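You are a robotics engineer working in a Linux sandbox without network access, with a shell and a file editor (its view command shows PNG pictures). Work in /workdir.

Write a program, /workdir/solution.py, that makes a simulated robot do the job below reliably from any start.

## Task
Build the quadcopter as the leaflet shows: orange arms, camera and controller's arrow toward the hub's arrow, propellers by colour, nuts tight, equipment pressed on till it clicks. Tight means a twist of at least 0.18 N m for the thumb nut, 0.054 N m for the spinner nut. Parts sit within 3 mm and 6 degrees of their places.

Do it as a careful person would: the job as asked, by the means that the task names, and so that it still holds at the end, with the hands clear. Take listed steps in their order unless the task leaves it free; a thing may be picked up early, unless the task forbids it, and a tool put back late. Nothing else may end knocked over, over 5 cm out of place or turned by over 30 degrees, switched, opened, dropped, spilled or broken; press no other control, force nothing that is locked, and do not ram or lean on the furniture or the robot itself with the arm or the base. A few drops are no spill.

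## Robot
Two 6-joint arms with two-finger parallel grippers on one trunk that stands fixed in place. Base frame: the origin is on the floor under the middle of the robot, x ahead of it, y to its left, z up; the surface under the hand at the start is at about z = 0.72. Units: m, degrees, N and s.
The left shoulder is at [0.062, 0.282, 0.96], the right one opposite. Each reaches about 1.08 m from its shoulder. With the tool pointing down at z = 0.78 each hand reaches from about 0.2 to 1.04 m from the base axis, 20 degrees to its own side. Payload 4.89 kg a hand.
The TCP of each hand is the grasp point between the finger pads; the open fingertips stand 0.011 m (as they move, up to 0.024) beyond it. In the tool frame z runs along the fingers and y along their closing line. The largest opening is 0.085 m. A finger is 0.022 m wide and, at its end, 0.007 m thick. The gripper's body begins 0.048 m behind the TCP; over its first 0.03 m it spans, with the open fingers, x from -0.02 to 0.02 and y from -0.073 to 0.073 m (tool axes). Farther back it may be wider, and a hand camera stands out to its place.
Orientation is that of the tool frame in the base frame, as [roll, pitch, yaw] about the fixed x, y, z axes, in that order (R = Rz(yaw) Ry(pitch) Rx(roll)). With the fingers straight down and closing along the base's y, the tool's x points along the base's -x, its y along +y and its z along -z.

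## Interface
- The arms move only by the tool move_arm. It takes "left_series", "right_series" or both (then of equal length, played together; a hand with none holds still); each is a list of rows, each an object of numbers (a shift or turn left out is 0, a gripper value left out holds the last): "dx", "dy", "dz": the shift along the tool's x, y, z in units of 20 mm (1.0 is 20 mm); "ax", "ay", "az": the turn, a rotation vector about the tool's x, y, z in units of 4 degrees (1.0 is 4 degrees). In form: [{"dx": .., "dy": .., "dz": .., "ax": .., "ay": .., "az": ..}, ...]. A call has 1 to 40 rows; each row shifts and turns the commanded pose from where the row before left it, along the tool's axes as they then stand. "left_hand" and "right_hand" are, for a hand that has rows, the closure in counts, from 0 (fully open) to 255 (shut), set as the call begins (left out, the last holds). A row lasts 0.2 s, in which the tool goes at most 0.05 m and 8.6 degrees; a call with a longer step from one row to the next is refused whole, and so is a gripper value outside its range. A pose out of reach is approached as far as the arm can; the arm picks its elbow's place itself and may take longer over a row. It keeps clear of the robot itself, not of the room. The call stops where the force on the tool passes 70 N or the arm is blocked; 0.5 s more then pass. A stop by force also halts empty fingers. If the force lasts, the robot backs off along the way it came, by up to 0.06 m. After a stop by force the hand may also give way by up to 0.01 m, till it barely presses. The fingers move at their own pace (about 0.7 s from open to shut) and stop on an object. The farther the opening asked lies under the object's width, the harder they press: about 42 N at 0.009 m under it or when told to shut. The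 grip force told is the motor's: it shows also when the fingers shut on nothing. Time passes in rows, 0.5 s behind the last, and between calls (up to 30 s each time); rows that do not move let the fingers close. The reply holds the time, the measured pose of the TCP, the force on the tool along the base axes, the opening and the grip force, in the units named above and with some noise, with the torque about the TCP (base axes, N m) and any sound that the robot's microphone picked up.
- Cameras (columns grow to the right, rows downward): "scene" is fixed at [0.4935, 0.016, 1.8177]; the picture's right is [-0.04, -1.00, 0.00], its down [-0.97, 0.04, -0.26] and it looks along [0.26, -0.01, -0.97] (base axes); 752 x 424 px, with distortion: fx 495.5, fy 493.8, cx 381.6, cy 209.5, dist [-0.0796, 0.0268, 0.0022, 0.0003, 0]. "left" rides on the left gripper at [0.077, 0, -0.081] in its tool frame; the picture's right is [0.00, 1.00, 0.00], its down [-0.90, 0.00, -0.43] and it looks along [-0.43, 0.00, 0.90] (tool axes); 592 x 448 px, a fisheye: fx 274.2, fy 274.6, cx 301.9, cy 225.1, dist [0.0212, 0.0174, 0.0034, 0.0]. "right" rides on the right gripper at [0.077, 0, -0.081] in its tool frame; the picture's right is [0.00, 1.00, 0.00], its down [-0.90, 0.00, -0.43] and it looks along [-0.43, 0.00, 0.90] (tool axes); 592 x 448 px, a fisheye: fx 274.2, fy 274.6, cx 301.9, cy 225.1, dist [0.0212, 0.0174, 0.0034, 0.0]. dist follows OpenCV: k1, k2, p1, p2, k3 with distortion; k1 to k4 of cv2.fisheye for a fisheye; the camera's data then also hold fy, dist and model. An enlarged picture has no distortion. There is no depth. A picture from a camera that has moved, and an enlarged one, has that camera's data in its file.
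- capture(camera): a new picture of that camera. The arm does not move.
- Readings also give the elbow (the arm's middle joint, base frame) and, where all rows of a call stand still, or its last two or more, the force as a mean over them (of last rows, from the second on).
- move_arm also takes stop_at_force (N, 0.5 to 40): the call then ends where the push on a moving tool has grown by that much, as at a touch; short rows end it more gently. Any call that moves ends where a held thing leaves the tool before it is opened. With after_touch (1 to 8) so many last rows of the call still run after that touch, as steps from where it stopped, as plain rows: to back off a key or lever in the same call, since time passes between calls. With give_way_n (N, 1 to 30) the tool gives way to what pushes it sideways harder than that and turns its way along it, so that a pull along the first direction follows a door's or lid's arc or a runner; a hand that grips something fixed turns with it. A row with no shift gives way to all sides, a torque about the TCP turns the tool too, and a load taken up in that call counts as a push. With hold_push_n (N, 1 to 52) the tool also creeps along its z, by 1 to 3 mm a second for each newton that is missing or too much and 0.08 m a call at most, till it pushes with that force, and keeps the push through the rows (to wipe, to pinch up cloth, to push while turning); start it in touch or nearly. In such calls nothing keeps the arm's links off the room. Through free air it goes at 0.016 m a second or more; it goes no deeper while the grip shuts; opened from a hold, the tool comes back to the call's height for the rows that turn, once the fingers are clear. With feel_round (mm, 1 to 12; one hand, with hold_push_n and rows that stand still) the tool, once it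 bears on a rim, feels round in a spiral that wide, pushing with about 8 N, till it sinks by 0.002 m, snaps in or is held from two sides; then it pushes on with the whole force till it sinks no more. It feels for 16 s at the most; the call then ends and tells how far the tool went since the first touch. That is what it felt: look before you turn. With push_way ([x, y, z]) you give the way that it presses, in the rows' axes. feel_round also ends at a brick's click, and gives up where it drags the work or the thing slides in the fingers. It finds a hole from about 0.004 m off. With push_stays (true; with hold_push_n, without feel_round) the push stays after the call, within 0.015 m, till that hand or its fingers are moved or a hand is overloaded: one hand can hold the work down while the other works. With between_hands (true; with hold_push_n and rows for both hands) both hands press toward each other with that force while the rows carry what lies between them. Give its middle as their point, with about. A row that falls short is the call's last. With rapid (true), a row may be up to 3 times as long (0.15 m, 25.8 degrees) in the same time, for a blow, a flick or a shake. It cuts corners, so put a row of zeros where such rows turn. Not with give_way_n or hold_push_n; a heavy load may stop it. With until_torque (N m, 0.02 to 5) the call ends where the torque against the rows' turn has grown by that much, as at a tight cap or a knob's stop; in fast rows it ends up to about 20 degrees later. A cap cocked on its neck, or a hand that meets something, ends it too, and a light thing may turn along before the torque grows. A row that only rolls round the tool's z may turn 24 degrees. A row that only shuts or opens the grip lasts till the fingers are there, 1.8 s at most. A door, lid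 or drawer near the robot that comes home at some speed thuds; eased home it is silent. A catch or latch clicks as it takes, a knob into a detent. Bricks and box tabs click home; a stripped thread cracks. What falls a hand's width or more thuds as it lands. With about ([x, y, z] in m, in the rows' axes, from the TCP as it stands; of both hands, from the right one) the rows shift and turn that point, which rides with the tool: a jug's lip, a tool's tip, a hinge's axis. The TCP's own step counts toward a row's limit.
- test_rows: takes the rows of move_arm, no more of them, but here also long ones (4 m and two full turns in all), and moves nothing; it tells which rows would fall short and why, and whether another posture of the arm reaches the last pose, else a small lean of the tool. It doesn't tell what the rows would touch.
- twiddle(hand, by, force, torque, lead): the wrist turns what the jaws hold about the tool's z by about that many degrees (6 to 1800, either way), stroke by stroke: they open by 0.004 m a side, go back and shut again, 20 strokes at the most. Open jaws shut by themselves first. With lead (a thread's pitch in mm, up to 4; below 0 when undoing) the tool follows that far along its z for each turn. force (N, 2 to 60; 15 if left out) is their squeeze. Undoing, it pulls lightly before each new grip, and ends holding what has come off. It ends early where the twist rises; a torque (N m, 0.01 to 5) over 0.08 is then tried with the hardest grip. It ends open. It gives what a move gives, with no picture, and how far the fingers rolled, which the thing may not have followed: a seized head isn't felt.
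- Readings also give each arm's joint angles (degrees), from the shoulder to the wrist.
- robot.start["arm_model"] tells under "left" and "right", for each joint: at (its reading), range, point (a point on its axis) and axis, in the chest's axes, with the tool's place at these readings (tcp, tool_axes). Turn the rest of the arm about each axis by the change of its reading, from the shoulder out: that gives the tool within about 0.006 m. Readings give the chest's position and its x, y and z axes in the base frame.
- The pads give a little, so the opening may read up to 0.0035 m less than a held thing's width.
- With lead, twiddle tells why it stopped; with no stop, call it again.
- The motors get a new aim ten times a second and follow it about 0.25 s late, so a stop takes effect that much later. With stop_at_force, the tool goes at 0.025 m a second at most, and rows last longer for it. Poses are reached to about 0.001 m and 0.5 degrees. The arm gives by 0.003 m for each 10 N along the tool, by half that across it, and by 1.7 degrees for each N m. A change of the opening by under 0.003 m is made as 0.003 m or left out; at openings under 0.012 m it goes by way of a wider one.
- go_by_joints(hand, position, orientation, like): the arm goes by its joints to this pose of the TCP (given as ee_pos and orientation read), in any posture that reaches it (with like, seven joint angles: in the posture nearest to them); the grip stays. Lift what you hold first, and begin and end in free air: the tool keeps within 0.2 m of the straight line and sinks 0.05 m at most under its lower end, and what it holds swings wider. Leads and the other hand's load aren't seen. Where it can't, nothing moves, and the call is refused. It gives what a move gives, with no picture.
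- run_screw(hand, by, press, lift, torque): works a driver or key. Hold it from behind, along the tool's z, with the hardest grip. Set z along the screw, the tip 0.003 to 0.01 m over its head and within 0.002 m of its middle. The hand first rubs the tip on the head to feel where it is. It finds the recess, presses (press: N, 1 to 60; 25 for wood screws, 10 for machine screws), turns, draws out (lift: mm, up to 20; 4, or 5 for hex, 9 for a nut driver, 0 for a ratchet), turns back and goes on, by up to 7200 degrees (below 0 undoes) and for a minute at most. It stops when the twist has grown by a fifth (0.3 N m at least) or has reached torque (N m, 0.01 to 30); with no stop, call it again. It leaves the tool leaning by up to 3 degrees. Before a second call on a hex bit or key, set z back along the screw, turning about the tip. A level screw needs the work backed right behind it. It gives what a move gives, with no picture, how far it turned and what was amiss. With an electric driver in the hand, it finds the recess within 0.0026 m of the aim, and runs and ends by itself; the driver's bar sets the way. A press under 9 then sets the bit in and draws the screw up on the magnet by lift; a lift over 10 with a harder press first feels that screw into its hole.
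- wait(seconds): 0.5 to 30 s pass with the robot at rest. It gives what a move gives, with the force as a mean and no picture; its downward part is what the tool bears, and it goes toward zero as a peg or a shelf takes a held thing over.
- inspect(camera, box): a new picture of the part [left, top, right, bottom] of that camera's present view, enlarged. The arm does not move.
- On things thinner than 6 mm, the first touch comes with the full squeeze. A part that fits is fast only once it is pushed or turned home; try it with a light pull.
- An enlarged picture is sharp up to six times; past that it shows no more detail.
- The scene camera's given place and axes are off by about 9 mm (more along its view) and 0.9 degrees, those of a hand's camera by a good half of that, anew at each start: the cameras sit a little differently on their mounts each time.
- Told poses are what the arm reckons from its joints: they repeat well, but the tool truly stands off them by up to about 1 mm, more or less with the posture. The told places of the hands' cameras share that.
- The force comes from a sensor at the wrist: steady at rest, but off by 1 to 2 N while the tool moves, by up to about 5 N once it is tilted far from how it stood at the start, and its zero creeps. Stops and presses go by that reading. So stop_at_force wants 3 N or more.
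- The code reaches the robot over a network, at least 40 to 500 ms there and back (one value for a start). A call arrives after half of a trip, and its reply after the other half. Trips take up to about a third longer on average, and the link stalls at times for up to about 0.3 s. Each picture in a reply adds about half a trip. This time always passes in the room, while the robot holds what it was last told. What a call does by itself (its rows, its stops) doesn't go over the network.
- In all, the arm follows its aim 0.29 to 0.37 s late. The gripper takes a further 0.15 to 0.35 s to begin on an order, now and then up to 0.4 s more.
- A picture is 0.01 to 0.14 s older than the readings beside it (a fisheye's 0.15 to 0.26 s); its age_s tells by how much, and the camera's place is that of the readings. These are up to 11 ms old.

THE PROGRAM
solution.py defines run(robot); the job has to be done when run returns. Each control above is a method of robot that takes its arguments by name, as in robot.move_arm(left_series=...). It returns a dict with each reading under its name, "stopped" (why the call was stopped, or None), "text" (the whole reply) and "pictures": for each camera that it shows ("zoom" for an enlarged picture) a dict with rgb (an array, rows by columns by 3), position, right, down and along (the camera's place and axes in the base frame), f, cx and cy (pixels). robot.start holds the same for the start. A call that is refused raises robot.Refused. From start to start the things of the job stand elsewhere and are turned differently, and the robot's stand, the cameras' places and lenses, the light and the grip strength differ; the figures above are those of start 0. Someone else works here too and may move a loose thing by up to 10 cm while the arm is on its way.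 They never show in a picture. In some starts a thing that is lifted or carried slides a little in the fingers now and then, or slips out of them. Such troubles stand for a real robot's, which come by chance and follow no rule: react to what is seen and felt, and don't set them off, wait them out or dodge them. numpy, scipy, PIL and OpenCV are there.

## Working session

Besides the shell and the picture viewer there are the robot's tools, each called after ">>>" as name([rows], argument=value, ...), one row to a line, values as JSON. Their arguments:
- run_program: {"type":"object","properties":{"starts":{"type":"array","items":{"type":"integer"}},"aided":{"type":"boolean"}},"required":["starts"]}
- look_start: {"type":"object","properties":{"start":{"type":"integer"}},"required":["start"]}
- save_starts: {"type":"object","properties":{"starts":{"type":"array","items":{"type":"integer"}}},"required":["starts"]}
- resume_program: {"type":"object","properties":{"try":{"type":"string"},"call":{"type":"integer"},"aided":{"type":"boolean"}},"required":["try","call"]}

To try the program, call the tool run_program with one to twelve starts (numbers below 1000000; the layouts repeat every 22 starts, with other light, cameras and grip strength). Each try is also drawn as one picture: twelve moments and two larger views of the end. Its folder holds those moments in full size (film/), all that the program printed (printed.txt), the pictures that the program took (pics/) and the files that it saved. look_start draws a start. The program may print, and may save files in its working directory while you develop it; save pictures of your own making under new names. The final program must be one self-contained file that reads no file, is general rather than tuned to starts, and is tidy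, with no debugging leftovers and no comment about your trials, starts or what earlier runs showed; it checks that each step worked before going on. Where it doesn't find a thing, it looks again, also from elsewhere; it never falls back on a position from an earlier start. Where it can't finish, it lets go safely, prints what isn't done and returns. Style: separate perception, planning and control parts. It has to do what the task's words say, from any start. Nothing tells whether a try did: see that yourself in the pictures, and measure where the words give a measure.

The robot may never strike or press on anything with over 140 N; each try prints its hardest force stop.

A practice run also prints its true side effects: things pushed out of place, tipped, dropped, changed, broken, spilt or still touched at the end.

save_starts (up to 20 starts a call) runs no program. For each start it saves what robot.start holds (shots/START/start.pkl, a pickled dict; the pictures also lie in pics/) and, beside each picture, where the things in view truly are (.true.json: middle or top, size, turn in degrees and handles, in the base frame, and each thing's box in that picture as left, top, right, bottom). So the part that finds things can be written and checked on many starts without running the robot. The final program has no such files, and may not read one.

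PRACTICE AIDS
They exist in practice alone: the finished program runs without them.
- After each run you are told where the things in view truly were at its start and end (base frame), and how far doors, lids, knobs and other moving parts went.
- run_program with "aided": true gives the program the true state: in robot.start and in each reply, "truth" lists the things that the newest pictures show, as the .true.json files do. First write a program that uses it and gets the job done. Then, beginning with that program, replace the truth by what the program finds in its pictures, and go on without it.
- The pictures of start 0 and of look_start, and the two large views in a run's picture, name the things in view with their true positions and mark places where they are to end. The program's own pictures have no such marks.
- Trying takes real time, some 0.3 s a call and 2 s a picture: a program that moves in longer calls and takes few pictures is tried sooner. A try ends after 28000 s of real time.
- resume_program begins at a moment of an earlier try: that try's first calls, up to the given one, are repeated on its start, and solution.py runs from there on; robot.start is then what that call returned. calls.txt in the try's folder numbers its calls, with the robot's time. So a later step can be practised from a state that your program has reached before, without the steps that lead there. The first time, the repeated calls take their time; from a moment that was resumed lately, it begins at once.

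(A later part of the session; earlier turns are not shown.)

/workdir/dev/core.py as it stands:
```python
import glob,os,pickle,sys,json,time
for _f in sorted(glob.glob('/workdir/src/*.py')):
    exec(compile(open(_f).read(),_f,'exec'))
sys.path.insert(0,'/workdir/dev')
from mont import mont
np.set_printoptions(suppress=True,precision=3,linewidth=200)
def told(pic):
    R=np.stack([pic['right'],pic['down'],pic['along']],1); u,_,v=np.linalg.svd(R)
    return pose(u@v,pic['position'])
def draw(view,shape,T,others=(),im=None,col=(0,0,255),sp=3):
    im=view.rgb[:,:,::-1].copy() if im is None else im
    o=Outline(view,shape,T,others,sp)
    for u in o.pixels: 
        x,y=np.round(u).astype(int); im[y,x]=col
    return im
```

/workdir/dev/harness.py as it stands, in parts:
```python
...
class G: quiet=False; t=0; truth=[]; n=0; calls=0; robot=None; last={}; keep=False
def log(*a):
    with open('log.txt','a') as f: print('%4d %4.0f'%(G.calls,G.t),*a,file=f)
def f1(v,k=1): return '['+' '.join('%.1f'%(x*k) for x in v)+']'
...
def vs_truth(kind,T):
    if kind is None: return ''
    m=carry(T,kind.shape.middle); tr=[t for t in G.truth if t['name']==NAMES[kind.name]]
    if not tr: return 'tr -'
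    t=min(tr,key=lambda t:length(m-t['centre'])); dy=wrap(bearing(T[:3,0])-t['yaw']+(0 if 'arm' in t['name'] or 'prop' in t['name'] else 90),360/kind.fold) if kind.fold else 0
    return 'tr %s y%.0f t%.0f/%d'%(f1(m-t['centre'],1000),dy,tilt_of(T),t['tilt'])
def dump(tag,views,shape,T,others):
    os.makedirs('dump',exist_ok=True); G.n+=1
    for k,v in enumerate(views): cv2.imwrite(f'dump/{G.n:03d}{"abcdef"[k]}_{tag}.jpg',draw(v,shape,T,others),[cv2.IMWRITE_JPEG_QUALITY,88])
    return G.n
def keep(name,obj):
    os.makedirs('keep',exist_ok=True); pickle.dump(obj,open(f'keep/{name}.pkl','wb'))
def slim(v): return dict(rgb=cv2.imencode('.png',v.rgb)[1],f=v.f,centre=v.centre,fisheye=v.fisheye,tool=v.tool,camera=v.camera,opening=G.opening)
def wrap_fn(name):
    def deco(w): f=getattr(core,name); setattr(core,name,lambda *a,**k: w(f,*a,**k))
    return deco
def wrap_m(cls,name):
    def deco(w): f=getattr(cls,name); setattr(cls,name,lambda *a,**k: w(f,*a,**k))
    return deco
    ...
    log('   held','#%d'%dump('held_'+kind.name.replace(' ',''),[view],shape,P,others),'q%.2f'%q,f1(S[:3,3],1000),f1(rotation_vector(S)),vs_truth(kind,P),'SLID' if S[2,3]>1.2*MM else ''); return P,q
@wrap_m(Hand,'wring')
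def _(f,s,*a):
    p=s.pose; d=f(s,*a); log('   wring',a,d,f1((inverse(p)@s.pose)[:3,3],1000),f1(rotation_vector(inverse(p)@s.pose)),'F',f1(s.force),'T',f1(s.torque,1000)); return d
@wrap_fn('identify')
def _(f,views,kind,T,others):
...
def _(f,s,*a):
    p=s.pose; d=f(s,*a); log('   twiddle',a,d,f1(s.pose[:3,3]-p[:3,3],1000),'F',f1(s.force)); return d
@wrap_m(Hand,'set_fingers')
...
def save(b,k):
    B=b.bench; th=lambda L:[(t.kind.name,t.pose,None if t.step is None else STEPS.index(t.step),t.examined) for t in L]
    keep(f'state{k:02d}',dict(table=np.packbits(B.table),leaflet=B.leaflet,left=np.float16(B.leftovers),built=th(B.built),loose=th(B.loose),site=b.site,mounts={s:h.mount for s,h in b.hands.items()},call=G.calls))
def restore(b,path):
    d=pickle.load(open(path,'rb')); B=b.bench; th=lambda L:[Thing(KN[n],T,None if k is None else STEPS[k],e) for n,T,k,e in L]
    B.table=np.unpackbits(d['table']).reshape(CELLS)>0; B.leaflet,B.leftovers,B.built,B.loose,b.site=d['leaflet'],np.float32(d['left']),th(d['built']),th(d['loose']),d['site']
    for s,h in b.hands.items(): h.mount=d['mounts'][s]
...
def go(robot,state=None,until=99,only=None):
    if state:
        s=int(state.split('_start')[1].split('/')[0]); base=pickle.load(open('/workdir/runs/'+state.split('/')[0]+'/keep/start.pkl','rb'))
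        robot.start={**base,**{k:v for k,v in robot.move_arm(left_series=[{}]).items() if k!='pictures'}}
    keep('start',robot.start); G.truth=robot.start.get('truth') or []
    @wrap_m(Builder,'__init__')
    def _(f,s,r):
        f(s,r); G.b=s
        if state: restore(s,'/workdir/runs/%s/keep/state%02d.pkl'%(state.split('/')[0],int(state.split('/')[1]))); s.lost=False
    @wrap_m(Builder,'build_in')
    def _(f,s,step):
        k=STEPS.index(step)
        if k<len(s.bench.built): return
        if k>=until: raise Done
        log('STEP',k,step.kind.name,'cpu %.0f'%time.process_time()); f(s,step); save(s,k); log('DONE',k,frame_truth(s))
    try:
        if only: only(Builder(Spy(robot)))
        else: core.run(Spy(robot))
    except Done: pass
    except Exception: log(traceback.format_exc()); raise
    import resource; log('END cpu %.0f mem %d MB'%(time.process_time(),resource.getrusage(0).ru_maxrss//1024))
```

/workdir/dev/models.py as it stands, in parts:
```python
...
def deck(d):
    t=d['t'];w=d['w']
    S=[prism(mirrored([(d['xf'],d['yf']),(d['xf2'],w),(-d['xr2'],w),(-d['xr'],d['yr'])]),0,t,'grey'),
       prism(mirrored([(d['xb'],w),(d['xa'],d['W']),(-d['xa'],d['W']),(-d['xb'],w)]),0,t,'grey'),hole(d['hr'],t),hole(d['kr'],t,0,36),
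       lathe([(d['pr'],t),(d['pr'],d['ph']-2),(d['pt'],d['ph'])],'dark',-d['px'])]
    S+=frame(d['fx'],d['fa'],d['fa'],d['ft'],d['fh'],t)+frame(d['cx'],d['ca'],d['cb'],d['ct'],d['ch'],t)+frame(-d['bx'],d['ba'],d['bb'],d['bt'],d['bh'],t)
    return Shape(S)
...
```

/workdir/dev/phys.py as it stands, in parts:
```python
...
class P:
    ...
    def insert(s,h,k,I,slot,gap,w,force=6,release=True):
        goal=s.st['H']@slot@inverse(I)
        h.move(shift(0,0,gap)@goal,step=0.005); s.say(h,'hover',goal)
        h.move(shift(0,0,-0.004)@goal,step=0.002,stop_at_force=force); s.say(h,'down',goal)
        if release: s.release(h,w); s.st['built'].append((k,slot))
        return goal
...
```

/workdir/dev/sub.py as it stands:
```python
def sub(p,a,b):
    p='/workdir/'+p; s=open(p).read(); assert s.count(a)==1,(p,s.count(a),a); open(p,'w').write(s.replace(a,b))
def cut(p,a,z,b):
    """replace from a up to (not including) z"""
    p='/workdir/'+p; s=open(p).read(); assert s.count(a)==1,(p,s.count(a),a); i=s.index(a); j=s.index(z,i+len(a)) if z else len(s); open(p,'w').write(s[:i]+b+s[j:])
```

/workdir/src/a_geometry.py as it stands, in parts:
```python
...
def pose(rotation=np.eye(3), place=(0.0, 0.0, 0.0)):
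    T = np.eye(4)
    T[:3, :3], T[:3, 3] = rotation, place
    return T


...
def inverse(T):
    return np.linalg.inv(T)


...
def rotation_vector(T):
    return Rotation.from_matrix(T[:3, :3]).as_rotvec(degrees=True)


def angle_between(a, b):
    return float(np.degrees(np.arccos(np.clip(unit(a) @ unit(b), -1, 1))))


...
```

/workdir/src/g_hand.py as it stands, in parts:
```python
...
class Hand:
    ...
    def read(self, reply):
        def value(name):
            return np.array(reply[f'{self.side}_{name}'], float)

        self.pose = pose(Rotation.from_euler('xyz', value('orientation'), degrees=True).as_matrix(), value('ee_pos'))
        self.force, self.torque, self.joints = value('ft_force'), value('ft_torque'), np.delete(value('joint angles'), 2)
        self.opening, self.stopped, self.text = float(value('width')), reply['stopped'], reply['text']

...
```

```bash
cd /workdir && cat src/c_view.py
```

```text
# ======================================================================================
# Perception: pictures, edges and pose fitting
# ======================================================================================

def to_lab(rgb):
    """Lightness and colour, weighted so that shadows count for less than a change of colour."""
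    return cv2.cvtColor(np.asarray(rgb, np.float32) / 255, cv2.COLOR_RGB2Lab) * np.float32([1, 1.6, 1.6])


LAB = to_lab([list(COLOURS.values())])[0]


def sample(image, pixels):
    flat = np.float32(pixels).reshape(-1, 2)
    padded = np.zeros((-(-len(flat) // 1024) * 1024, 2), np.float32)
    padded[:len(flat)] = flat
    found = cv2.remap(image, padded.reshape(-1, 1024, 2), None, cv2.INTER_LINEAR, borderMode=cv2.BORDER_REPLICATE)
    return found.reshape((-1,) + image.shape[2:])[:len(flat)].reshape(pixels.shape[:-1] + image.shape[2:])


class View:
    """A picture with its lens and its camera's pose (axes: right, down, along)."""

    def __init__(self, picture, tool, mount, blockers=()):
        self.rgb = np.asarray(picture['rgb'])
        self.tool, self.camera, self.blockers = tool, tool @ mount, list(blockers)
        self.f = np.array([picture['f'], picture.get('fy', picture['f'])])
        self.centre = np.array([picture['cx'], picture['cy']])
        self.fisheye = np.asarray(picture['dist']) if picture.get('model') == 'fisheye' else None
        self.size, self.gradients = np.array(self.rgb.shape[1::-1]), {}

    def lab(self):
        return cv2.GaussianBlur(to_lab(self.rgb), (0, 0), 0.7)

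    def slopes(self, blur):
        """The picture's gradients after blurring by some pixels, scaled so that a step keeps its strength."""
        blur = max(round(blur), 1.6)
        if blur not in self.gradients:
            soft = cv2.GaussianBlur(self.lab, (0, 0), blur)
            self.gradients[blur] = [cv2.Sobel(soft, -1, 1 - k, k) * (blur / 12.8) for k in (0, 1)]
        return self.gradients[blur]

    @property
    def origin(self):
        return self.camera[:3, 3]

    @property
    def grid(self):
        return np.mgrid[:self.size[0], :self.size[1]].T

    def bend(self, angle):
        return angle * np.polyval(np.r_[self.fisheye[::-1], 1.0], angle ** 2)

    def project(self, points):
        P = carry(inverse(self.camera), points)
        if self.fisheye is None:
            return P[..., :2] / np.maximum(P[..., 2:], 1e-4) * self.f + self.centre
        r = np.maximum(np.linalg.norm(P[..., :2], axis=-1, keepdims=True), 1e-9)
        return P[..., :2] / r * self.bend(np.arctan2(r, P[..., 2:])) * self.f + self.centre

    def rays(self, pixels):
        m = (np.asarray(pixels, float) - self.centre) / self.f
        if self.fisheye is None:
            local = unit(np.concatenate([m, np.ones_like(m[..., :1])], -1))
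        else:
            angles = np.linspace(0, 1.6, 400)
            a = np.interp(np.linalg.norm(m, axis=-1, keepdims=True), self.bend(angles), angles)
            local = np.concatenate([unit(m) * np.sin(a), np.cos(a)], -1)
        return local @ self.camera[:3, :3].T

    def on_level(self, pixels, z):
        rays = self.rays(pixels)
        return self.origin + rays * (z - self.origin[2]) / np.minimum(rays[..., 2:], -1e-3)

    def inside(self, pixels, margin=3):
        ok = ((pixels >= margin) & (pixels <= self.size - 1 - margin)).all(-1)
        if self.fisheye is not None:
            ok &= np.linalg.norm((pixels - self.centre) / self.f, axis=-1) < 1.08
        return ok

    def pixel_size(self, point):
        """The length that one pixel covers at a point."""
        way = np.asarray(point) - self.origin
        across = unit(np.cross(way, self.camera[:3, 0])) * MM
        return MM / length(self.project(point + across) - self.project(point))


class Outline:
    """Points on the edges of a placed shape that a view shows, and the picture's edges near them."""

    def __init__(self, view, shape, T, others=(), spacing=4.0):
        self.view = view
        eye = carry(inverse(T), view.origin)
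        a, b = shape.points[shape.ends[:, 0]], shape.points[shape.ends[:, 1]]
        facing = (shape.sides * (eye - a)[:, None]).sum(2) > 0
        edges = np.nonzero((facing[:, 0] != facing[:, 1]) | (facing[:, 0] & shape.sharp))[0]
        spans = np.linalg.norm(view.project(carry(T, a[edges])) - view.project(carry(T, b[edges])), axis=1)
        run = np.r_[0, np.cumsum(np.minimum(spans, 900))]
        marks = np.arange(spacing / 2, run[-1], spacing)
        k = np.searchsorted(run, marks) - 1
        edge, share = edges[k], ((marks - run[k]) / (run[k + 1] - run[k]))[:, None]
        local = a[edge] * (1 - share) + b[edge] * share
        shown = view.inside(view.project(carry(T, local)), 5)
        edge, share, local = edge[shown], share[shown], local[shown]

        points = carry(T, local)
        sight = points - view.origin
        depth = np.linalg.norm(sight, axis=1)
        along = unit(b[edge] - a[edge]) @ T[:3, :3].T
        pixel = view.pixel_size(carry(T, shape.middle))
        aside = unit(np.cross(along, sight)) * pixel * 1.2
        bodies = [(shape, T)] + list(others) + view.blockers
        far, colour, normal, owner = (np.stack(np.split(m, 2)) for m in cast(
            bodies, view.origin, unit(np.vstack([sight - aside, sight + aside]))))
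        far = np.minimum(far, 9.0)
        near = 7 * pixel + np.where(shape.sharp[edge], 0.3, 2.5) * MM
        own = ((owner == 0) & (abs(far - depth) < near)).any(0)
        free = far.min(0) > depth - near
        painted = colour[0] != colour[1]
        folded = ((normal[0] * normal[1]).sum(1) < 0.8) | (abs(far[0] - far[1]) > 12 * pixel + MM)
        keep = own & free & (painted | folded)

        self.edge, self.share, self.local = edge[keep], share[keep], local[keep]
        self.pixels = view.project(points[keep])
        tangent = unit(view.project(points[keep] + along[keep] * 1e-4) - self.pixels)
        self.normal = tangent[:, ::-1] * [1, -1]
        self.normal *= np.sign(((view.project(points[keep] + aside[keep]) - self.pixels) * self.normal).sum(1))[:, None]
        self.colours, self.owners = colour[:, keep], owner[:, keep]
        self.weight = np.where(painted[keep], 1.0, 0.4)
        change = LAB[self.colours[1]] - LAB[self.colours[0]]
        self.change = unit(change)
        self.sure = np.clip(np.linalg.norm(change, axis=1) / 40, 0, 1) * (self.colours != COLOUR['steel']).all(0)
        self.found = self.strength = None

    def __len__(self):
        return len(self.local)

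    def response(self, reach, step=1.0):
        """How much the picture looks like each edge, at offsets across it."""
        offsets = np.arange(-reach - 2 * step, reach + 2.5 * step, step)
        line = self.pixels[:, None] + self.normal[:, None] * offsets[None, :, None]
        tangent = (self.normal[:, ::-1] * [1, -1])[:, None]
        profile = sum(sample(self.view.lab, line + k * tangent) for k in (-1.2, 0, 1.2)) / 3
        slope = (profile[:, 2:] - profile[:, :-2]) / (2 * step)
        size = np.linalg.norm(slope, axis=2)
        agree = (slope * self.change[:, None]).sum(2) / (size + 1e-6)
        return offsets[1:-1], size * (1 - 0.45 * self.sure[:, None] * (1 - agree)) * self.view.inside(line[:, 1:-1], 1)

    def search(self, reach):
        """Keeps the three best edges of the picture across each point."""
        offsets, r = self.response(max(reach, 2), 0.5 if reach <= 4 else 1.0)
        left, mid, right = r[:, :-2], r[:, 1:-1], r[:, 2:]
        peaks = np.where((mid > left) & (mid >= right) & (mid > 1.2), mid, 0)
        best = np.argsort(-peaks, axis=1)[:, :3]
        l, m, r = (np.take_along_axis(v, best, 1) for v in (left, mid, right))
        fine = np.clip(0.5 * (l - r) / np.minimum(l - 2 * m + r, -1e-6), -0.5, 0.5)
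        self.found = offsets[1:-1][best] + fine * (offsets[1] - offsets[0])
        peak = np.take_along_axis(peaks, best, 1)
        self.strength = peak / (peak + 4) * np.sqrt(peak / (peak[:, :1] + 1e-6))

    def across(self, T, camera=None):
        """How far each point lies across its edge from where it was sampled."""
        points = carry(T if camera is None else self.view.camera @ inverse(camera) @ T, self.local)
        return ((self.view.project(points) - self.pixels) * self.normal).sum(1)

    def match(self, at, spread):
        """The miss of each point to its likeliest picture edge, and a weight for it."""
        miss = at[:, None] - self.found
        weight = self.strength / (1 + (miss / spread) ** 2) ** 2
        best = weight.argmax(1)[:, None]
        return np.take_along_axis(miss, best, 1)[:, 0], np.take_along_axis(weight, best, 1)[:, 0] * self.weight


def settle(outlines, place, slack, spread, start, rounds=5):
    """Robust least squares for the unknowns x; place(x, k) gives outline k's pose and camera.

    slack is each unknown's spread about zero.  Gives x and its covariance.
    """
    x, n = np.array(start, float), len(slack)
    slopes = [np.stack([(o.across(*place(x + 1e-5 * e, k)) - o.across(*place(x, k))) / 1e-5 for e in np.eye(n)], 1)
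              for k, o in enumerate(outlines)]
    for r in range(rounds):
        H, g = np.diag(1 / np.square(slack)), x / np.square(slack)
        for k, (o, J) in enumerate(zip(outlines, slopes)):
            miss, weight = o.match(o.across(*place(x, k)), spread * (1.6 - 0.9 * r / (rounds - 1)))
            weight = weight / (4 * max(spread, 1.0) ** 2)
            H, g = H + J.T @ (J * weight[:, None]), g + J.T @ (weight * miss)
        x = x - np.linalg.solve(H, g)
    return x, np.linalg.inv(H)


def hunt(views, shape, T, poses, others=(), blur=0.0):
    """The pose, of many near T, at which the shape's outline lies best on the pictures' edges, and its score."""
    total, count = np.zeros(len(poses)), 8.0
    for view in views:
        pixel = view.pixel_size(carry(T, shape.middle))
        outline = Outline(view, shape, T, others, max(7.0, blur / pixel))
        if len(outline):
            pixels = view.project(outline.local @ poses[:, :3, :3].transpose(0, 2, 1) + poses[:, None, :3, 3])
            slope = sum(sample(g, pixels) * outline.normal[:, k, None] for k, g in enumerate(view.slopes(blur / pixel)))
            size = np.linalg.norm(slope, axis=2)
            size *= 1 - 0.45 * outline.sure * (1 - (slope * outline.change).sum(2) / (size + 1e-6))
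            total += (size / (size + 3) * outline.weight * view.inside(pixels, 0)).sum(1)
            count += outline.weight.sum()
    return poses[total.argmax()], total.max() / count


def refine(views, shape, T, slack, others=(), reaches=(10, 5, 3), frame=np.eye(4)):
    """Fits a pose to the pictures' edges.  slack: its spread along and about the frame's axes (m, degrees)."""
    pivot = pose(frame[:3, :3], carry(T, shape.middle))
    back, x = inverse(pivot) @ T, np.zeros(6)
    for reach in reaches:
        outlines = [Outline(view, shape, pivot @ nudge(x) @ back, others) for view in views]
        outlines = [outline for outline in outlines if len(outline)]
        for outline in outlines:
            outline.search(reach)
        x, _ = settle(outlines, lambda x, k: (pivot @ nudge(x) @ back, None),
                      np.r_[slack[:3], np.radians(slack[3:])], reach / 2.5, x)
    return pivot @ nudge(x) @ back


def agreement(views, shape, T, others=(), spread=1.2):
    """The share of the shape's outline that lies on the pictures' edges."""
    hits, total = 0.0, 0.0
    for view in views:
        outline = Outline(view, shape, T, others)
        if len(outline):
            outline.search(3)
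            hits, total = hits + outline.match(np.zeros(len(outline)), spread)[1].sum(), total + outline.weight.sum()
    return hits / (total + 3)


def shifted(T, reach, count, frame=np.eye(4), yaws=(0,), centre=None):
    """Poses on a grid round T, across the frame's z, turned about it as well."""
    grid, centre = np.linspace(-reach, reach, count), T[:3, 3] if centre is None else centre
    moves = np.array([shift(frame[:3, :3] @ [x, y, 0]) for x in grid for y in grid])
    return np.concatenate([moves @ about(centre, turn(frame[:3, 2], yaw)) @ T for yaw in yaws])


def track(views, shape, T, slack, others, reach, yaw=0.0, frame=np.eye(4)):
    """Follows a shape from about T to where the pictures show it.  Gives its pose and their agreement."""
    poses = shifted(T, reach, 13, frame, np.linspace(-yaw, yaw, 5) if yaw else (0,), carry(T, shape.middle))
    T = refine(views, shape, hunt(views, shape, T, poses, others, reach / 12)[0], slack, others, frame=frame)
    return T, agreement(views, shape, T, others, 2.0)


def track_held(view, shape, T, pads, others):
    """Follows a held shape, which sits about as at T or has sagged and tipped between the pads.

    pads: a frame between them, with y across the jaws and z as near to downward as they allow.
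    """
    firm, fit = track([view], shape, T, (1.5 * MM, 0.7 * MM, 0.3 * MM, 0.7, 1.2, 1.5), others, 2.5 * MM, 4, pads)
    roll = turn(Z, rotation_vector(inverse(pads) @ firm @ inverse(T) @ pads)[2])
    poses = np.array([pads @ shift(x * MM, 0, z * MM) @ turn(Y, pitch) @ roll @ inverse(pads) @ T
                      for x in (-0.5, 0, 0.5) for z in np.arange(0, 7, 0.4) for pitch in np.arange(-12, 12.5, 1.5)])
    sagged = refine([view], shape, hunt([view], shape, T, poses, others, 0.25 * MM)[0],
                    (0.3 * MM, 0.7 * MM, 2 * MM, 0.7, 4, 1.5), others, frame=pads)
    sagged_fit = agreement([view], shape, sagged, others, 2.0)
    sag = (inverse(pads) @ sagged @ inverse(T) @ pads)[2, 3]
    return (sagged, sagged_fit) if sag > 1.2 * MM and sagged_fit > fit - 0.02 else (firm, fit)


def fit_mount(views, shape, T):
    """Finds where a hand's camera truly sits, from pictures of a level shape taken from several sides.

    Gives the camera's pose on the hand, the shape's pose, and how well the two explain the pictures.
    """
    sightings = []
    for view in views:
        tries = [shift(view.camera[:3, 2] * depth * MM) @ T for depth in (-14, 0, 14)]
        tries = [hunt([view], shape, P, shifted(P, 16 * MM, 23, view.camera, (-4, 0, 4)))[0] for P in tries]
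        tries = [refine([view], shape, P, (8 * MM,) * 3 + (1, 1, 3)) for P in tries]
        sightings.append(inverse(view.camera) @ max(tries, key=lambda P: agreement([view], shape, P)))
    slack = np.r_[[10 * MM] * 3, np.radians([1, 1, 1]), 30 * MM, 30 * MM, 0.7 * MM, np.radians([0.15, 0.15, 10])]

    def misses(x):
        gaps = [inverse(T @ nudge(x[6:])) @ view.tool @ CAMERA_MOUNT @ nudge(x[:6]) @ seen
                for view, seen in zip(views, sightings)]
        return np.r_[np.ravel([np.r_[gap[:3, 3] / MM, rotation_vector(gap) * 2] for gap in gaps]), x / slack]

    x = least_squares(misses, np.zeros(12), x_scale=slack, loss='soft_l1').x
    for reach in (6, 3):
        for view in views:
            view.camera = view.tool @ CAMERA_MOUNT @ nudge(x[:6])
        outlines = [Outline(view, shape, T @ nudge(x[6:])) for view in views]
        for outline in outlines:
            outline.search(reach)
        x, _ = settle(outlines, lambda x, k: (T @ nudge(x[6:]), views[k].tool @ CAMERA_MOUNT @ nudge(x[:6])),
                      slack, reach / 2.5, x)
    return CAMERA_MOUNT @ nudge(x[:6]), T @ nudge(x[6:]), agreement(views, shape, T @ nudge(x[6:]), spread=2.0)
```

```bash
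cd /workdir && cat src/d_find.py
```

```text
# ======================================================================================
# Perception: a map of the table and the things on it
# ======================================================================================

CELL = 2 * MM
CORNER, CELLS = np.array([0.2, -0.8]), (550, 800)
LEVELS = np.array([0, 6, 12, 20, 28, 46]) * MM
TINTS = dict(table=('table',), dark=('dark', 'black'), pale=('white', 'grey'), steel=('steel', 'chrome'),
             orange=('orange', 'wood'), yellow=('yellow', 'brass'), red=('red',), blue=('blue',),
             purple=('purple',), green=('green',))
TINT = {name: i for i, name in enumerate(TINTS)}
TINT_OF = np.array([next(i for i, names in enumerate(TINTS.values()) if colour in names) for colour in COLOURS])
MISTAKEN_FOR = (('steel', 'pale', 1.0), ('steel', 'dark', 0.7), ('pale', 'steel', 1.0), ('orange', 'yellow', 0.7),
                ('yellow', 'orange', 0.3), ('red', 'orange', 0.3))


def cell_of(points):
    index = np.rint((np.asarray(points)[..., :2] - CORNER) / CELL).astype(int)
    return np.clip(index[..., 0], 0, CELLS[0] - 1), np.clip(index[..., 1], 0, CELLS[1] - 1)


def cell_points(mask, z=0.0):
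    flat = np.argwhere(mask) * CELL + CORNER
    return np.c_[flat, np.full(len(flat), z)]


def disc(radius):
    cells = int(round(radius / CELL))
    return np.uint8(np.hypot(*np.mgrid[-cells:cells + 1, -cells:cells + 1]) <= cells + 0.3)


def distance_to(mask):
    return cv2.distanceTransform(np.uint8(~mask), cv2.DIST_L2, cv2.DIST_MASK_PRECISE) * CELL


def grown(mask, radius):
    return distance_to(mask) <= radius + 0.3 * CELL


def opened(mask, radius):
    """What is left of a mask without its parts that are narrower than a disc."""
    return grown(~grown(~mask, radius), radius)


def largest_patch(mask):
    labels, count = ndimage.label(mask)
    return labels == 1 + np.argmax(np.bincount(labels.ravel())[1:]) if count else mask


def footprint(shape, T):
    covered = np.zeros(CELLS, bool)
    covered[cell_of(shape.from_above(T, CELL)[0])] = True
    return covered


@functools.cache
def tint_table():
    """For each colour of a 64-step cube, how well it suits each tint (0 to 255): lit or shaded, sharp or blurred."""
    weights = np.float32([0.6, 1, 1])
    cube = to_lab(np.mgrid[:64, :64, :64].reshape(3, 1, -1).T * 4 + 2)[:, 0] * weights
    gaps = np.full((len(cube), len(TINTS)), np.inf, np.float32)
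    for (name, rgb), tint in zip(COLOURS.items(), TINT_OF):
        if name == 'table':
            looks = [np.multiply(rgb, light) + fade * max(1 - light, 0) * X
                     for light in np.arange(0.46, 1.26, 0.07) for fade in (0, 18)]
        else:
            shares = (0.8, 1.0) if tint == TINT['dark'] else (0.6, 0.8, 1.0)
            looks = [light * (share * np.add(rgb, sheen * np.subtract(255, rgb)) + np.multiply(1 - share, COLOURS['table']))
                     for light in (0.8, 0.9, 1.0, 1.15) for share in shares for sheen in (0.0, 0.2)]
        looks = to_lab([np.minimum(looks, 255)])[0] * weights
        gaps[:, tint] = np.minimum(gaps[:, tint], ((looks ** 2).sum(1) - 2 * cube @ looks.T).min(1))
    likely, mix = np.exp(-(gaps - gaps.min(1, keepdims=True)) / 30), np.eye(len(TINTS), dtype=np.float32)
    for tint, other, share in MISTAKEN_FOR:
        mix[TINT[other], TINT[tint]] = share
    return np.uint8(254 * likely / likely.sum(1, keepdims=True) @ mix).reshape(64, 64, 64, -1)


def tints_of(view):
    """Each pixel's tints, after setting the white balance by the table's colour."""
    rgb = np.float32(view.rgb)
    hue, saturation, value = cv2.split(cv2.cvtColor(rgb / 255, cv2.COLOR_RGB2HSV))
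    table = (abs(hue - 182) < 28) & (abs(saturation - 0.28) < 0.16) & (value > 0.35)
    if table.sum() > 500:
        rgb = rgb * np.float32(COLOURS['table']) / np.median(rgb[table], axis=0)
    index = np.uint8(np.minimum(rgb, 255)) // 4
    return tint_table()[index[..., 0], index[..., 1], index[..., 2]]


def blot(mask, view, bodies, margin):
    """Clears the pixels of a mask that show the bodies, with a margin."""
    for shape, T in bodies:
        for solid in shape.solids:
            ends = carry(T, solid.points)[solid.ends]
            pixels = view.project(np.linspace(ends[:, 0], ends[:, 1], 6).reshape(-1, 3))
            outline = cv2.convexHull(np.int32(np.clip(np.rint(pixels), -2000, 2000)))
            cv2.fillConvexPoly(mask, outline, 0)
            cv2.polylines(mask, [outline], True, 0, 2 * margin)


class Chart:
    """The pictures' tints, thrown on level planes over the table and averaged, near views counting most.

    bare marks where any picture shows the table itself.  Bodies that are found are covered: their
    pixels count no more, so that what is left in the end is what nothing explains.
    """

    def __init__(self, views):
        self.views, self.covered = views, []
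        self.tints = [tints_of(view) for view in views]
        self.masks = [view.inside(view.grid).astype(np.uint8, order='C') for view in views]
        for view, mask in zip(views, self.masks):
            blot(mask, view, view.blockers, 7)
        self.layers, self.bare = np.zeros((len(LEVELS), len(TINTS)) + CELLS, np.uint8), np.zeros(CELLS, bool)
        self.paint((0, 0), CELLS, levels=[0])
        top = largest_patch(opened(self.layers[0, TINT['table']] > 150, 8 * MM))
        corners = cv2.boxPoints(cv2.minAreaRect(np.float32(np.argwhere(top)[:, ::-1])))
        self.table = ~grown(cv2.fillConvexPoly(np.zeros(CELLS, np.uint8), np.int32(np.rint(corners)), 1) == 0, 4 * MM)
        self.open = self.table.copy()
        for view, tints in zip(views, self.tints):
            tints[~self.table[cell_of(view.on_level(view.grid, TABLE))], TINT['dark']:TINT['steel'] + 1] //= 4
        self.paint(corners.min(0)[::-1] - 20, corners.max(0)[::-1] + 20)

    def paint(self, low, high, levels=range(len(LEVELS))):
        low, high = (np.clip(np.int32(corner) // 5 * 5, 0, CELLS) for corner in (low, high))
        window, size = np.s_[low[0]:high[0], low[1]:high[1]], tuple(map(int, high - low))[::-1]
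        coarse = np.moveaxis(np.mgrid[low[0] + 2:high[0]:5, low[1] + 2:high[1]:5], 0, -1) * CELL + CORNER
        for k in levels:
            points = np.dstack([coarse, np.full(coarse.shape[:2], TABLE + LEVELS[k])])
            total, weights = np.zeros(size[::-1] + (len(TINTS),), np.float32), np.full(size[::-1], 1e-3, np.float32)
            total[..., TINT['table']] = 180 * weights
            for view, tints, mask in zip(self.views, self.tints, self.masks):
                near = np.float32((0.3 / np.linalg.norm(points - view.origin, axis=2)) ** 8)
                pixels = cv2.resize(np.float32(view.project(points)), size)
                weight = cv2.resize(near, size) * cv2.remap(mask, pixels, None, cv2.INTER_NEAREST)
                thrown = cv2.remap(tints, pixels, None, cv2.INTER_LINEAR)
                total += thrown * weight[..., None]
                weights += weight
                if k == 0:
                    self.bare[window] |= (weight > 1e-3) & (thrown[..., TINT['table']] > 230)
            self.layers[(k, slice(None)) + window] = np.moveaxis(total / weights[..., None], -1, 0)

    def cover(self, shape, T):
        for view, mask in zip(self.views, self.masks):
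            blot(mask, view, [(shape, T)], 2)
        middle, reach = (carry(T, shape.middle)[:2] - CORNER) / CELL, (shape.radius + 0.07) / CELL
        self.paint(middle - reach, middle + reach)
        self.open &= ~grown(footprint(shape, T), 4 * MM)
        self.covered.append((shape, T))

    def leftovers(self):
        """The height of what stands on the table uncovered: wooden rests, and anything unknown."""
        tints = self.layers[2]
        wood = opened((tints[TINT['orange']] > 120) & self.table, 2 * MM)
        other = opened((tints[TINT['table']] < 70) & ~grown(wood, 8 * MM) & ~grown(~self.table, 20 * MM), 6 * MM)
        broad = grown(opened(wood, 13 * MM), 40 * MM)
        return np.maximum(wood * np.where(broad, 19 * MM, 12 * MM), other * 30 * MM)


def mean_under(layers, layer, points, middles, yaws):
    """The mean of some layers under a pattern of points, for each middle (rows) and yaw (columns)."""
    rows, columns = cell_of(middles)
    means = []
    for yaw in yaws:
        steps = np.rint(points @ turn(Z, yaw)[:2, :2].T / CELL).astype(int)
        offsets = (layer * CELLS[0] + steps[:, 0]) * CELLS[1] + steps[:, 1]
        means.append(layers.take((rows * CELLS[1] + columns)[:, None] + offsets, mode='clip').mean(1))
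    return np.stack(means, 1)


def find_leaflet(chart):
    """The pose of the middle of the leaflet's front foot line, x pointing to its back; None if there is none."""
    foot = cell_points(largest_patch(opened(chart.table & ~opened(chart.bare, 6 * MM), 50 * MM)))
    if not len(foot):
        return None
    half = LEAFLET.points[:, 1].max()
    front, side = np.linspace(-half, half, 40), np.linspace(0.01, 0.1, 8)

    def border(out):
        return np.r_[[(-out, y) for y in front], [(x, s * (half + out)) for x in side for s in (-1, 1)]]

    middles = np.mgrid[-0.03:0.1:CELL, -0.06:0.06:CELL, :1].reshape(3, -1).T + [foot[:, 0].min(), foot[:, 1].mean(), TABLE]
    yaws, bare = np.arange(-25, 25.5, 1.0), cv2.GaussianBlur(np.float32(chart.bare), (0, 0), 2)
    scores = mean_under(bare, 0, border(4 * MM), middles, yaws) - mean_under(bare, 0, border(-4 * MM), middles, yaws)
    i, j = np.unravel_index(scores.argmax(), scores.shape)
    return shift(middles[i]) @ turn(Z, yaws[j])


class Stencil:
    """How a shape that rests in a certain way looks from above: patches of one tint, and a rim of table."""

    def __init__(self, shape, rest):
        points, colours = shape.from_above(rest, min(1.2 * MM, shape.radius / 30))
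        tree, tints, draw = cKDTree(points[:, :2]), TINT_OF[colours], np.random.default_rng(0).choice
        self.rest, self.main, self.radius = rest, 1 + np.bincount(tints)[1:].argmax(), np.linalg.norm(points[:, :2], axis=1).max()
        pure = (tints[tree.query(points[:, :2], 13)[1]] == tints[:, None]).mean(1) > 0.9
        layer = abs(points[:, 2:] - LEVELS).argmin(1) * len(TINTS)
        patches = [np.nonzero(pure & (tints == tint))[0] for tint in np.unique(tints)]
        patches = [(len(patch) ** 0.5, draw(patch, min(len(patch) // 3, 90))) for patch in patches if len(patch) > 40]
        self.patches = [(weight / sum(w for w, _ in patches), layer[some] + tints[some], points[some, :2])
                        for weight, some in patches]
        grid = np.mgrid[-40:41, -40:41].reshape(2, -1).T * (self.radius + 12 * MM) / 40
        self.rim = draw(grid[abs(tree.query(grid)[0] - 7 * MM) < 2 * MM], 50)
        self.rim_layer = np.sort(layer)[len(layer) // 4] + TINT['table']

    def match(self, layers, middles, yaws):
        score = 0.2 + mean_under(layers, self.rim_layer, self.rim, middles, yaws) / 320
        for weight, layer, points in self.patches:
            score *= (0.04 + mean_under(layers, layer, points, middles, yaws) / 265) ** weight
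        return score


@functools.cache
def stencils(kind):
    return [Stencil(kind.shape, rest) for rest in (*kind.propped, *kind.rests)]


def tilt_of(T):
    return angle_between(T[:3, 2], Z)


def is_usual(kind, T):
    """Whether a part lies as it is likely to: upright, or, if it is round and tall, on its side."""
    return tilt_of(T) < 15 or (not kind.fold and np.ptp(kind.shape.points[:, 2]) > 15 * MM and tilt_of(T) < 120)


def slack_of(kind, across=3 * MM, yaw=4.0):
    """How far a fit may stray: parts that lean on a batten or holder are free in height and tilt as well."""
    return (across, across, 3 * MM, 4, 4, yaw) if kind.propped else (across, across, 0.4 * MM, 0.4, 0.4, yaw)


def yaws_for(kind, rest, step):
    """The turns about the vertical at which a resting part looks different."""
    if 15 < tilt_of(rest) < 165:
        return np.arange(0, 360, step)
    return np.arange(0, 360 / kind.fold, step) if kind.fold else np.zeros(1)


def guesses(chart, kind, shunned):
    """Scored poses: for each way to rest the best, and the best that faces another way."""
    allowed = np.ones(CELLS, bool)
    allowed[cell_of(np.reshape(shunned, (-1, 3)))] = False
    allowed = chart.open & ~grown(~allowed, 12 * MM)
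    for stencil in stencils(kind):
        likely = grown(chart.layers[1:, stencil.main].max(0) > 90, 4 * MM) & allowed
        stride = 1 if stencil.radius < 20 * MM else 2
        likely[np.arange(CELLS[0]) % stride > 0] = likely[:, np.arange(CELLS[1]) % stride > 0] = False
        middles = cell_points(likely, TABLE)
        yaws = yaws_for(kind, stencil.rest, min(np.degrees(2 * stride * CELL / stencil.radius), 15))
        if len(middles):
            scores = stencil.match(chart.layers, middles, yaws) * (1 if is_usual(kind, stencil.rest) else 0.75)
            for _ in yaws[:2]:
                i, j = np.unravel_index(scores.argmax(), scores.shape)
                yield scores[i, j], shift(middles[i]) @ turn(Z, yaws[j]) @ stencil.rest
                scores[:, abs(wrap(yaws - yaws[j])) < 30] = 0


def nearest_views(views, point, count=3):
    """The views that show a point largest."""
    def shows(view):
        way = unit(point - view.origin)[None]
        return view.inside(view.project(point), 12) and cast(view.blockers, view.origin, way)[3][0] < 0

    return sorted(filter(shows, views), key=lambda view: view.pixel_size(point))[:count]


def find(chart, kind, shunned=(), least=0.25):
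    """The pose of the best match for a kind that the chart still shows, away from shunned places; or None."""
    ranked, fits = sorted(guesses(chart, kind, shunned), key=lambda guess: -guess[0]), []
    for score, T in ranked[:5]:
        if score > max(least, 0.7 * ranked[0][0]):
            views = nearest_views(chart.views, carry(T, kind.shape.middle))
            T = hunt(views, kind.shape, T, shifted(T, 8 * MM, 11), chart.covered)[0]
            T = refine(views, kind.shape, T, slack_of(kind, 2 * MM, 5.0), chart.covered, (4, 3, 2))
            fits.append((score * (0.2 + agreement(views, kind.shape, T, chart.covered)), T))
    return max(fits, key=lambda fit: fit[0])[1] if fits else None


def tint_match(view, tints, shape, T, others):
    """How well the picture has the shape's colours where the shape would be.  Glare may hide any colour."""
    pixels = view.project(carry(T, shape.points))
    low, high = np.maximum(pixels.min(0), 0), np.minimum(pixels.max(0), view.size - 1)
    grid = np.int32(np.rint(low + np.maximum(high - low, 0) * np.mgrid[0:1:36j, 0:1:36j].reshape(2, -1).T))
    grid = grid[view.inside(grid)]
    _, colour, _, owner = cast([(shape, T), *others, *view.blockers], view.origin, view.rays(grid))
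    (columns, rows), colour = grid[owner == 0].T, colour[owner == 0]
    glare = view.rgb[rows, columns].min(1) > 205
    return np.maximum(tints[rows, columns, TINT_OF[colour]] / 255, 0.55 * glare).sum() / (len(rows) + 30)


def likeness(views, tints, shape, T, others):
    """For each view, how well it shows a placed shape's edges and colours."""
    return np.array([(0.15 + agreement([view], shape, T, others, 2.0)) * tint_match(view, t, shape, T, others)
                     for view, t in zip(views, tints)])


def identify(views, kind, T, others):
    """The pose of a part near T from close pictures, of all its ways to rest and to face, and how well it fits."""
    shape, spot, tries = kind.shape, shift(*carry(T, kind.shape.middle)[:2], TABLE), []
    for rest in (*kind.propped, *kind.rests):
        if shape.radius < 40 * MM:
            yaws = yaws_for(kind, rest, 15)
        elif angle_between(T[2, :3], rest[2, :3]) < 30:
            yaws = bearing((T @ inverse(rest))[:3, 0]) + np.add.outer([0, 180], np.arange(-12, 13, 4)).ravel()
        else:
            continue
        for yaw in yaws:
            P = spot @ turn(Z, yaw) @ rest
            P, score = hunt(views, shape, P, shifted(P, 12 * MM, 13), others, blur=1.3 * MM)
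            tries.append((score, P, rest))
    tints, fits = [tints_of(view) for view in views], []
    for _, P, rest in sorted(tries, key=lambda found: -found[0])[:7]:
        centre = carry(P, shape.middle)
        P = hunt(views, shape, P, shifted(P, 1.5 * MM, 5, yaws=np.linspace(-1, 1, 7) * 0.16 / shape.radius, centre=centre),
                 others, blur=0.5 * MM)[0]
        P = refine(views, shape, P, slack_of(kind, 2 * MM, 6.0), others, (20, 16, 12, 6, 3)[0 if kind.propped else 2:])
        likes = likeness(views, tints, shape, P, others)
        fits.append((likes.mean() * (1 if is_usual(kind, P) else 0.85), likes.min(), P, rest))
    _, fit, P, rest = max(fits, key=lambda fit: fit[0])
    if not kind.propped:
        P = about(carry(P, shape.middle), swing(P[:3, :3] @ rest[2, :3], Z)) @ P
    sunk = TABLE - carry(P, shape.points)[:, 2].min()
    return shift(0, 0, max(sunk, 0) if kind.propped else sunk) @ P, fit
```

```bash
cd /workdir && python3 - <<'E'
import sys; sys.path.insert(0,'dev')
from sub import *
cut('dev/harness.py',"@wrap_m(Hand,'wring')","@wrap_fn('identify')",'''@wrap_fn('locate')
def _(f,views,kind,near,reach,known):
    t=time.process_time(); P,q=f(views,kind,near,reach,known); n=dump('loc_'+kind.name.replace(' ',''),views,kind.shape,P,known)
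    keep(f'loc{n:03d}',dict(views=[slim(v) for v in views],kind=kind.name,near=near,reach=reach,P=P,truth=G.truth,others=[(BY[id(s)].name,Q) for s,Q in known if id(s) in BY]))
    log('   locate',kind.name,'#%d'%n,'q%.2f'%q,'at',f1(P[:3,3],1000),vs_truth(kind,P),'cpu%.0f'%(time.process_time()-t)); return P,q
@wrap_fn('plan_steadying')
def _(f,deck,on_nut,*a):
    t=time.process_time(); p=f(deck,on_nut,*a); log('   steady',p and (f1(p[0][:3,3],1000),'lean %.0f'%angle_between((deck@p[0])[:3,2],-Z),'roll %.0f'%rotation_vector(inverse(on_nut)@p[1])[2]),'cpu%.1f'%(time.process_time()-t)); return p
''')
sub('dev/harness.py',"log('   twiddle',a,d,f1(s.pose[:3,3]-p[:3,3],1000),'F',f1(s.force))","log('   twiddle',a[0],d,f1(s.pose[:3,3]-p[:3,3],1000),'F',f1(s.force),'T',f1(s.torque,1000))")
sub('dev/harness.py',"None if t.step is None else STEPS.index(t.step),t.examined)","None if t.step is None else STEPS.index(t.step),t.examined,t.astray)")
sub('dev/harness.py',"None if k is None else STEPS[k],e) for n,T,k,e in L]","None if k is None else STEPS[k],*e) for n,T,k,*e in L]")
sub('dev/harness.py',"@wrap_m(Builder,'build_in')","@wrap_m(Builder,'do')")
sub('dev/harness.py',"if k<len(s.bench.built): return\n","if k<len(s.bench.built) and s.bench.built[k].examined: return\n")
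E
cat > dev/lint.py <<'E'
"""poor man's pyflakes: undefined globals, unused names, unknown attributes, long lines"""
import ast,glob,builtins,re,symtable,sys
src=''.join(open(f).read() for f in sorted(glob.glob('/workdir/src/*.py')))
tree=ast.parse(src); top=symtable.symtable(src,'s','exec')
defined={s.get_name() for s in top.get_symbols() if s.is_assigned() or s.is_imported() or s.is_namespace()}
used=set()
def walk(t):
    for s in t.get_symbols():
        n=s.get_name()
        if s.is_referenced() and (s.is_global() or t is top):
            used.add(n)
            if n not in defined and not hasattr(builtins,n): print('undefined',n,'in',t.get_name())
        if t.get_type().value=='function' and s.is_local() and not s.is_referenced() and not n.startswith(('_','.')) and n!='self':
            if not any(n in [x.get_name() for x in c.get_symbols() if x.is_free()] for c in all_children(t)): print('unused local',n,'in',t.get_name())
    for c in t.get_children(): walk(c)
def all_children(t):
    for c in t.get_children(): yield c; yield from all_children(c)
walk(top)
print('unused globals',sorted(defined-used))
meths={f.name for c in ast.walk(tree) if isinstance(c,ast.ClassDef) for f in c.body if isinstance(f,ast.FunctionDef)}
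fields={f.target.id for c in ast.walk(tree) if isinstance(c,ast.ClassDef) for f in c.body if isinstance(f,ast.AnnAssign)}
stored={a.attr for a in ast.walk(tree) if isinstance(a,ast.Attribute) and isinstance(a.ctx,ast.Store)}
loaded={a.attr for a in ast.walk(tree) if isinstance(a,ast.Attribute) and isinstance(a.ctx,ast.Load)}
print('unused members',sorted(m for m in (meths|fields|stored)-loaded if not m.startswith('__')))
own={a.attr for a in ast.walk(tree) if isinstance(a,ast.Attribute) and isinstance(a.ctx,ast.Load) and not (isinstance(a.value,ast.Name) and a.value.id in('np','cv2','ndimage','itertools','functools','Rotation','dataclasses','contextlib'))}
print('foreign attrs',' '.join(sorted(own-meths-fields-stored)))
L=src.split('\n'); print(len(L),'lines; over 120:',sum(len(l)>120 for l in L),'max',max(map(len,L)))
E
python3 dev/lint.py; cd dev && python3 -c "import harness"
```

```text
unused local outline in prism
unused local x in stack
unused local x in lathe
unused local y in lathe
unused local a in lathe
unused local grow in lathe
unused local twist in propeller_shape
unused local s in propeller_shape
unused local links in finger_shape
unused local width in pinches
unused local x in pinches
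unused local tips in pinches
unused local rank in pinches
unused local height in end_pinches
unused local half in end_pinches
unused local soft in slopes
unused local n in settle
unused local others in refine
unused local k in lambda
unused local frame in shifted
unused local moves in shifted
unused local roll in track_held
unused local rgb in tint_table
unused local shares in tint_table
unused local out in border
unused local pure in __init__
unused local shape in likeness
unused local T in likeness
unused local others in likeness
unused local clues in likeliest_spot
unused local known in locate
unused local tints in locate
unused local without in bodies
unused local on_arm in sight_anchors
unused local toward in viewpoints
unused local leans in viewpoints
unused local askew in transfers
unused local linkages in rank_sites
unused local options in rank_sites
unused local distances in least
unused local points in least
unused local points in arm_balls
unused local deck in plan_steadying
unused local radius in look_at
unused local terrain in travel
unused local wide in travel
unused local load in travel
unused local count in look_closely
unused local above in look_closely
unused local distances in neighbours
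unused local hub in clear_site
unused local distances in clear_site
unused globals ['PAD_LENGTH', 'colour', 'run']
unused members ['edge', 'owners', 'share']
foreign attrs Refused T all any append argmax argmin as_matrix as_rotvec astype at capture choice copy default_rng det equations get inspect inv items join max mean min move_arm neighbors norm outer permutation query ravel remove repeat reshape round simplices split splitlines start startswith sum transpose uniform values x
2405 lines; over 120: 29 max 134
```

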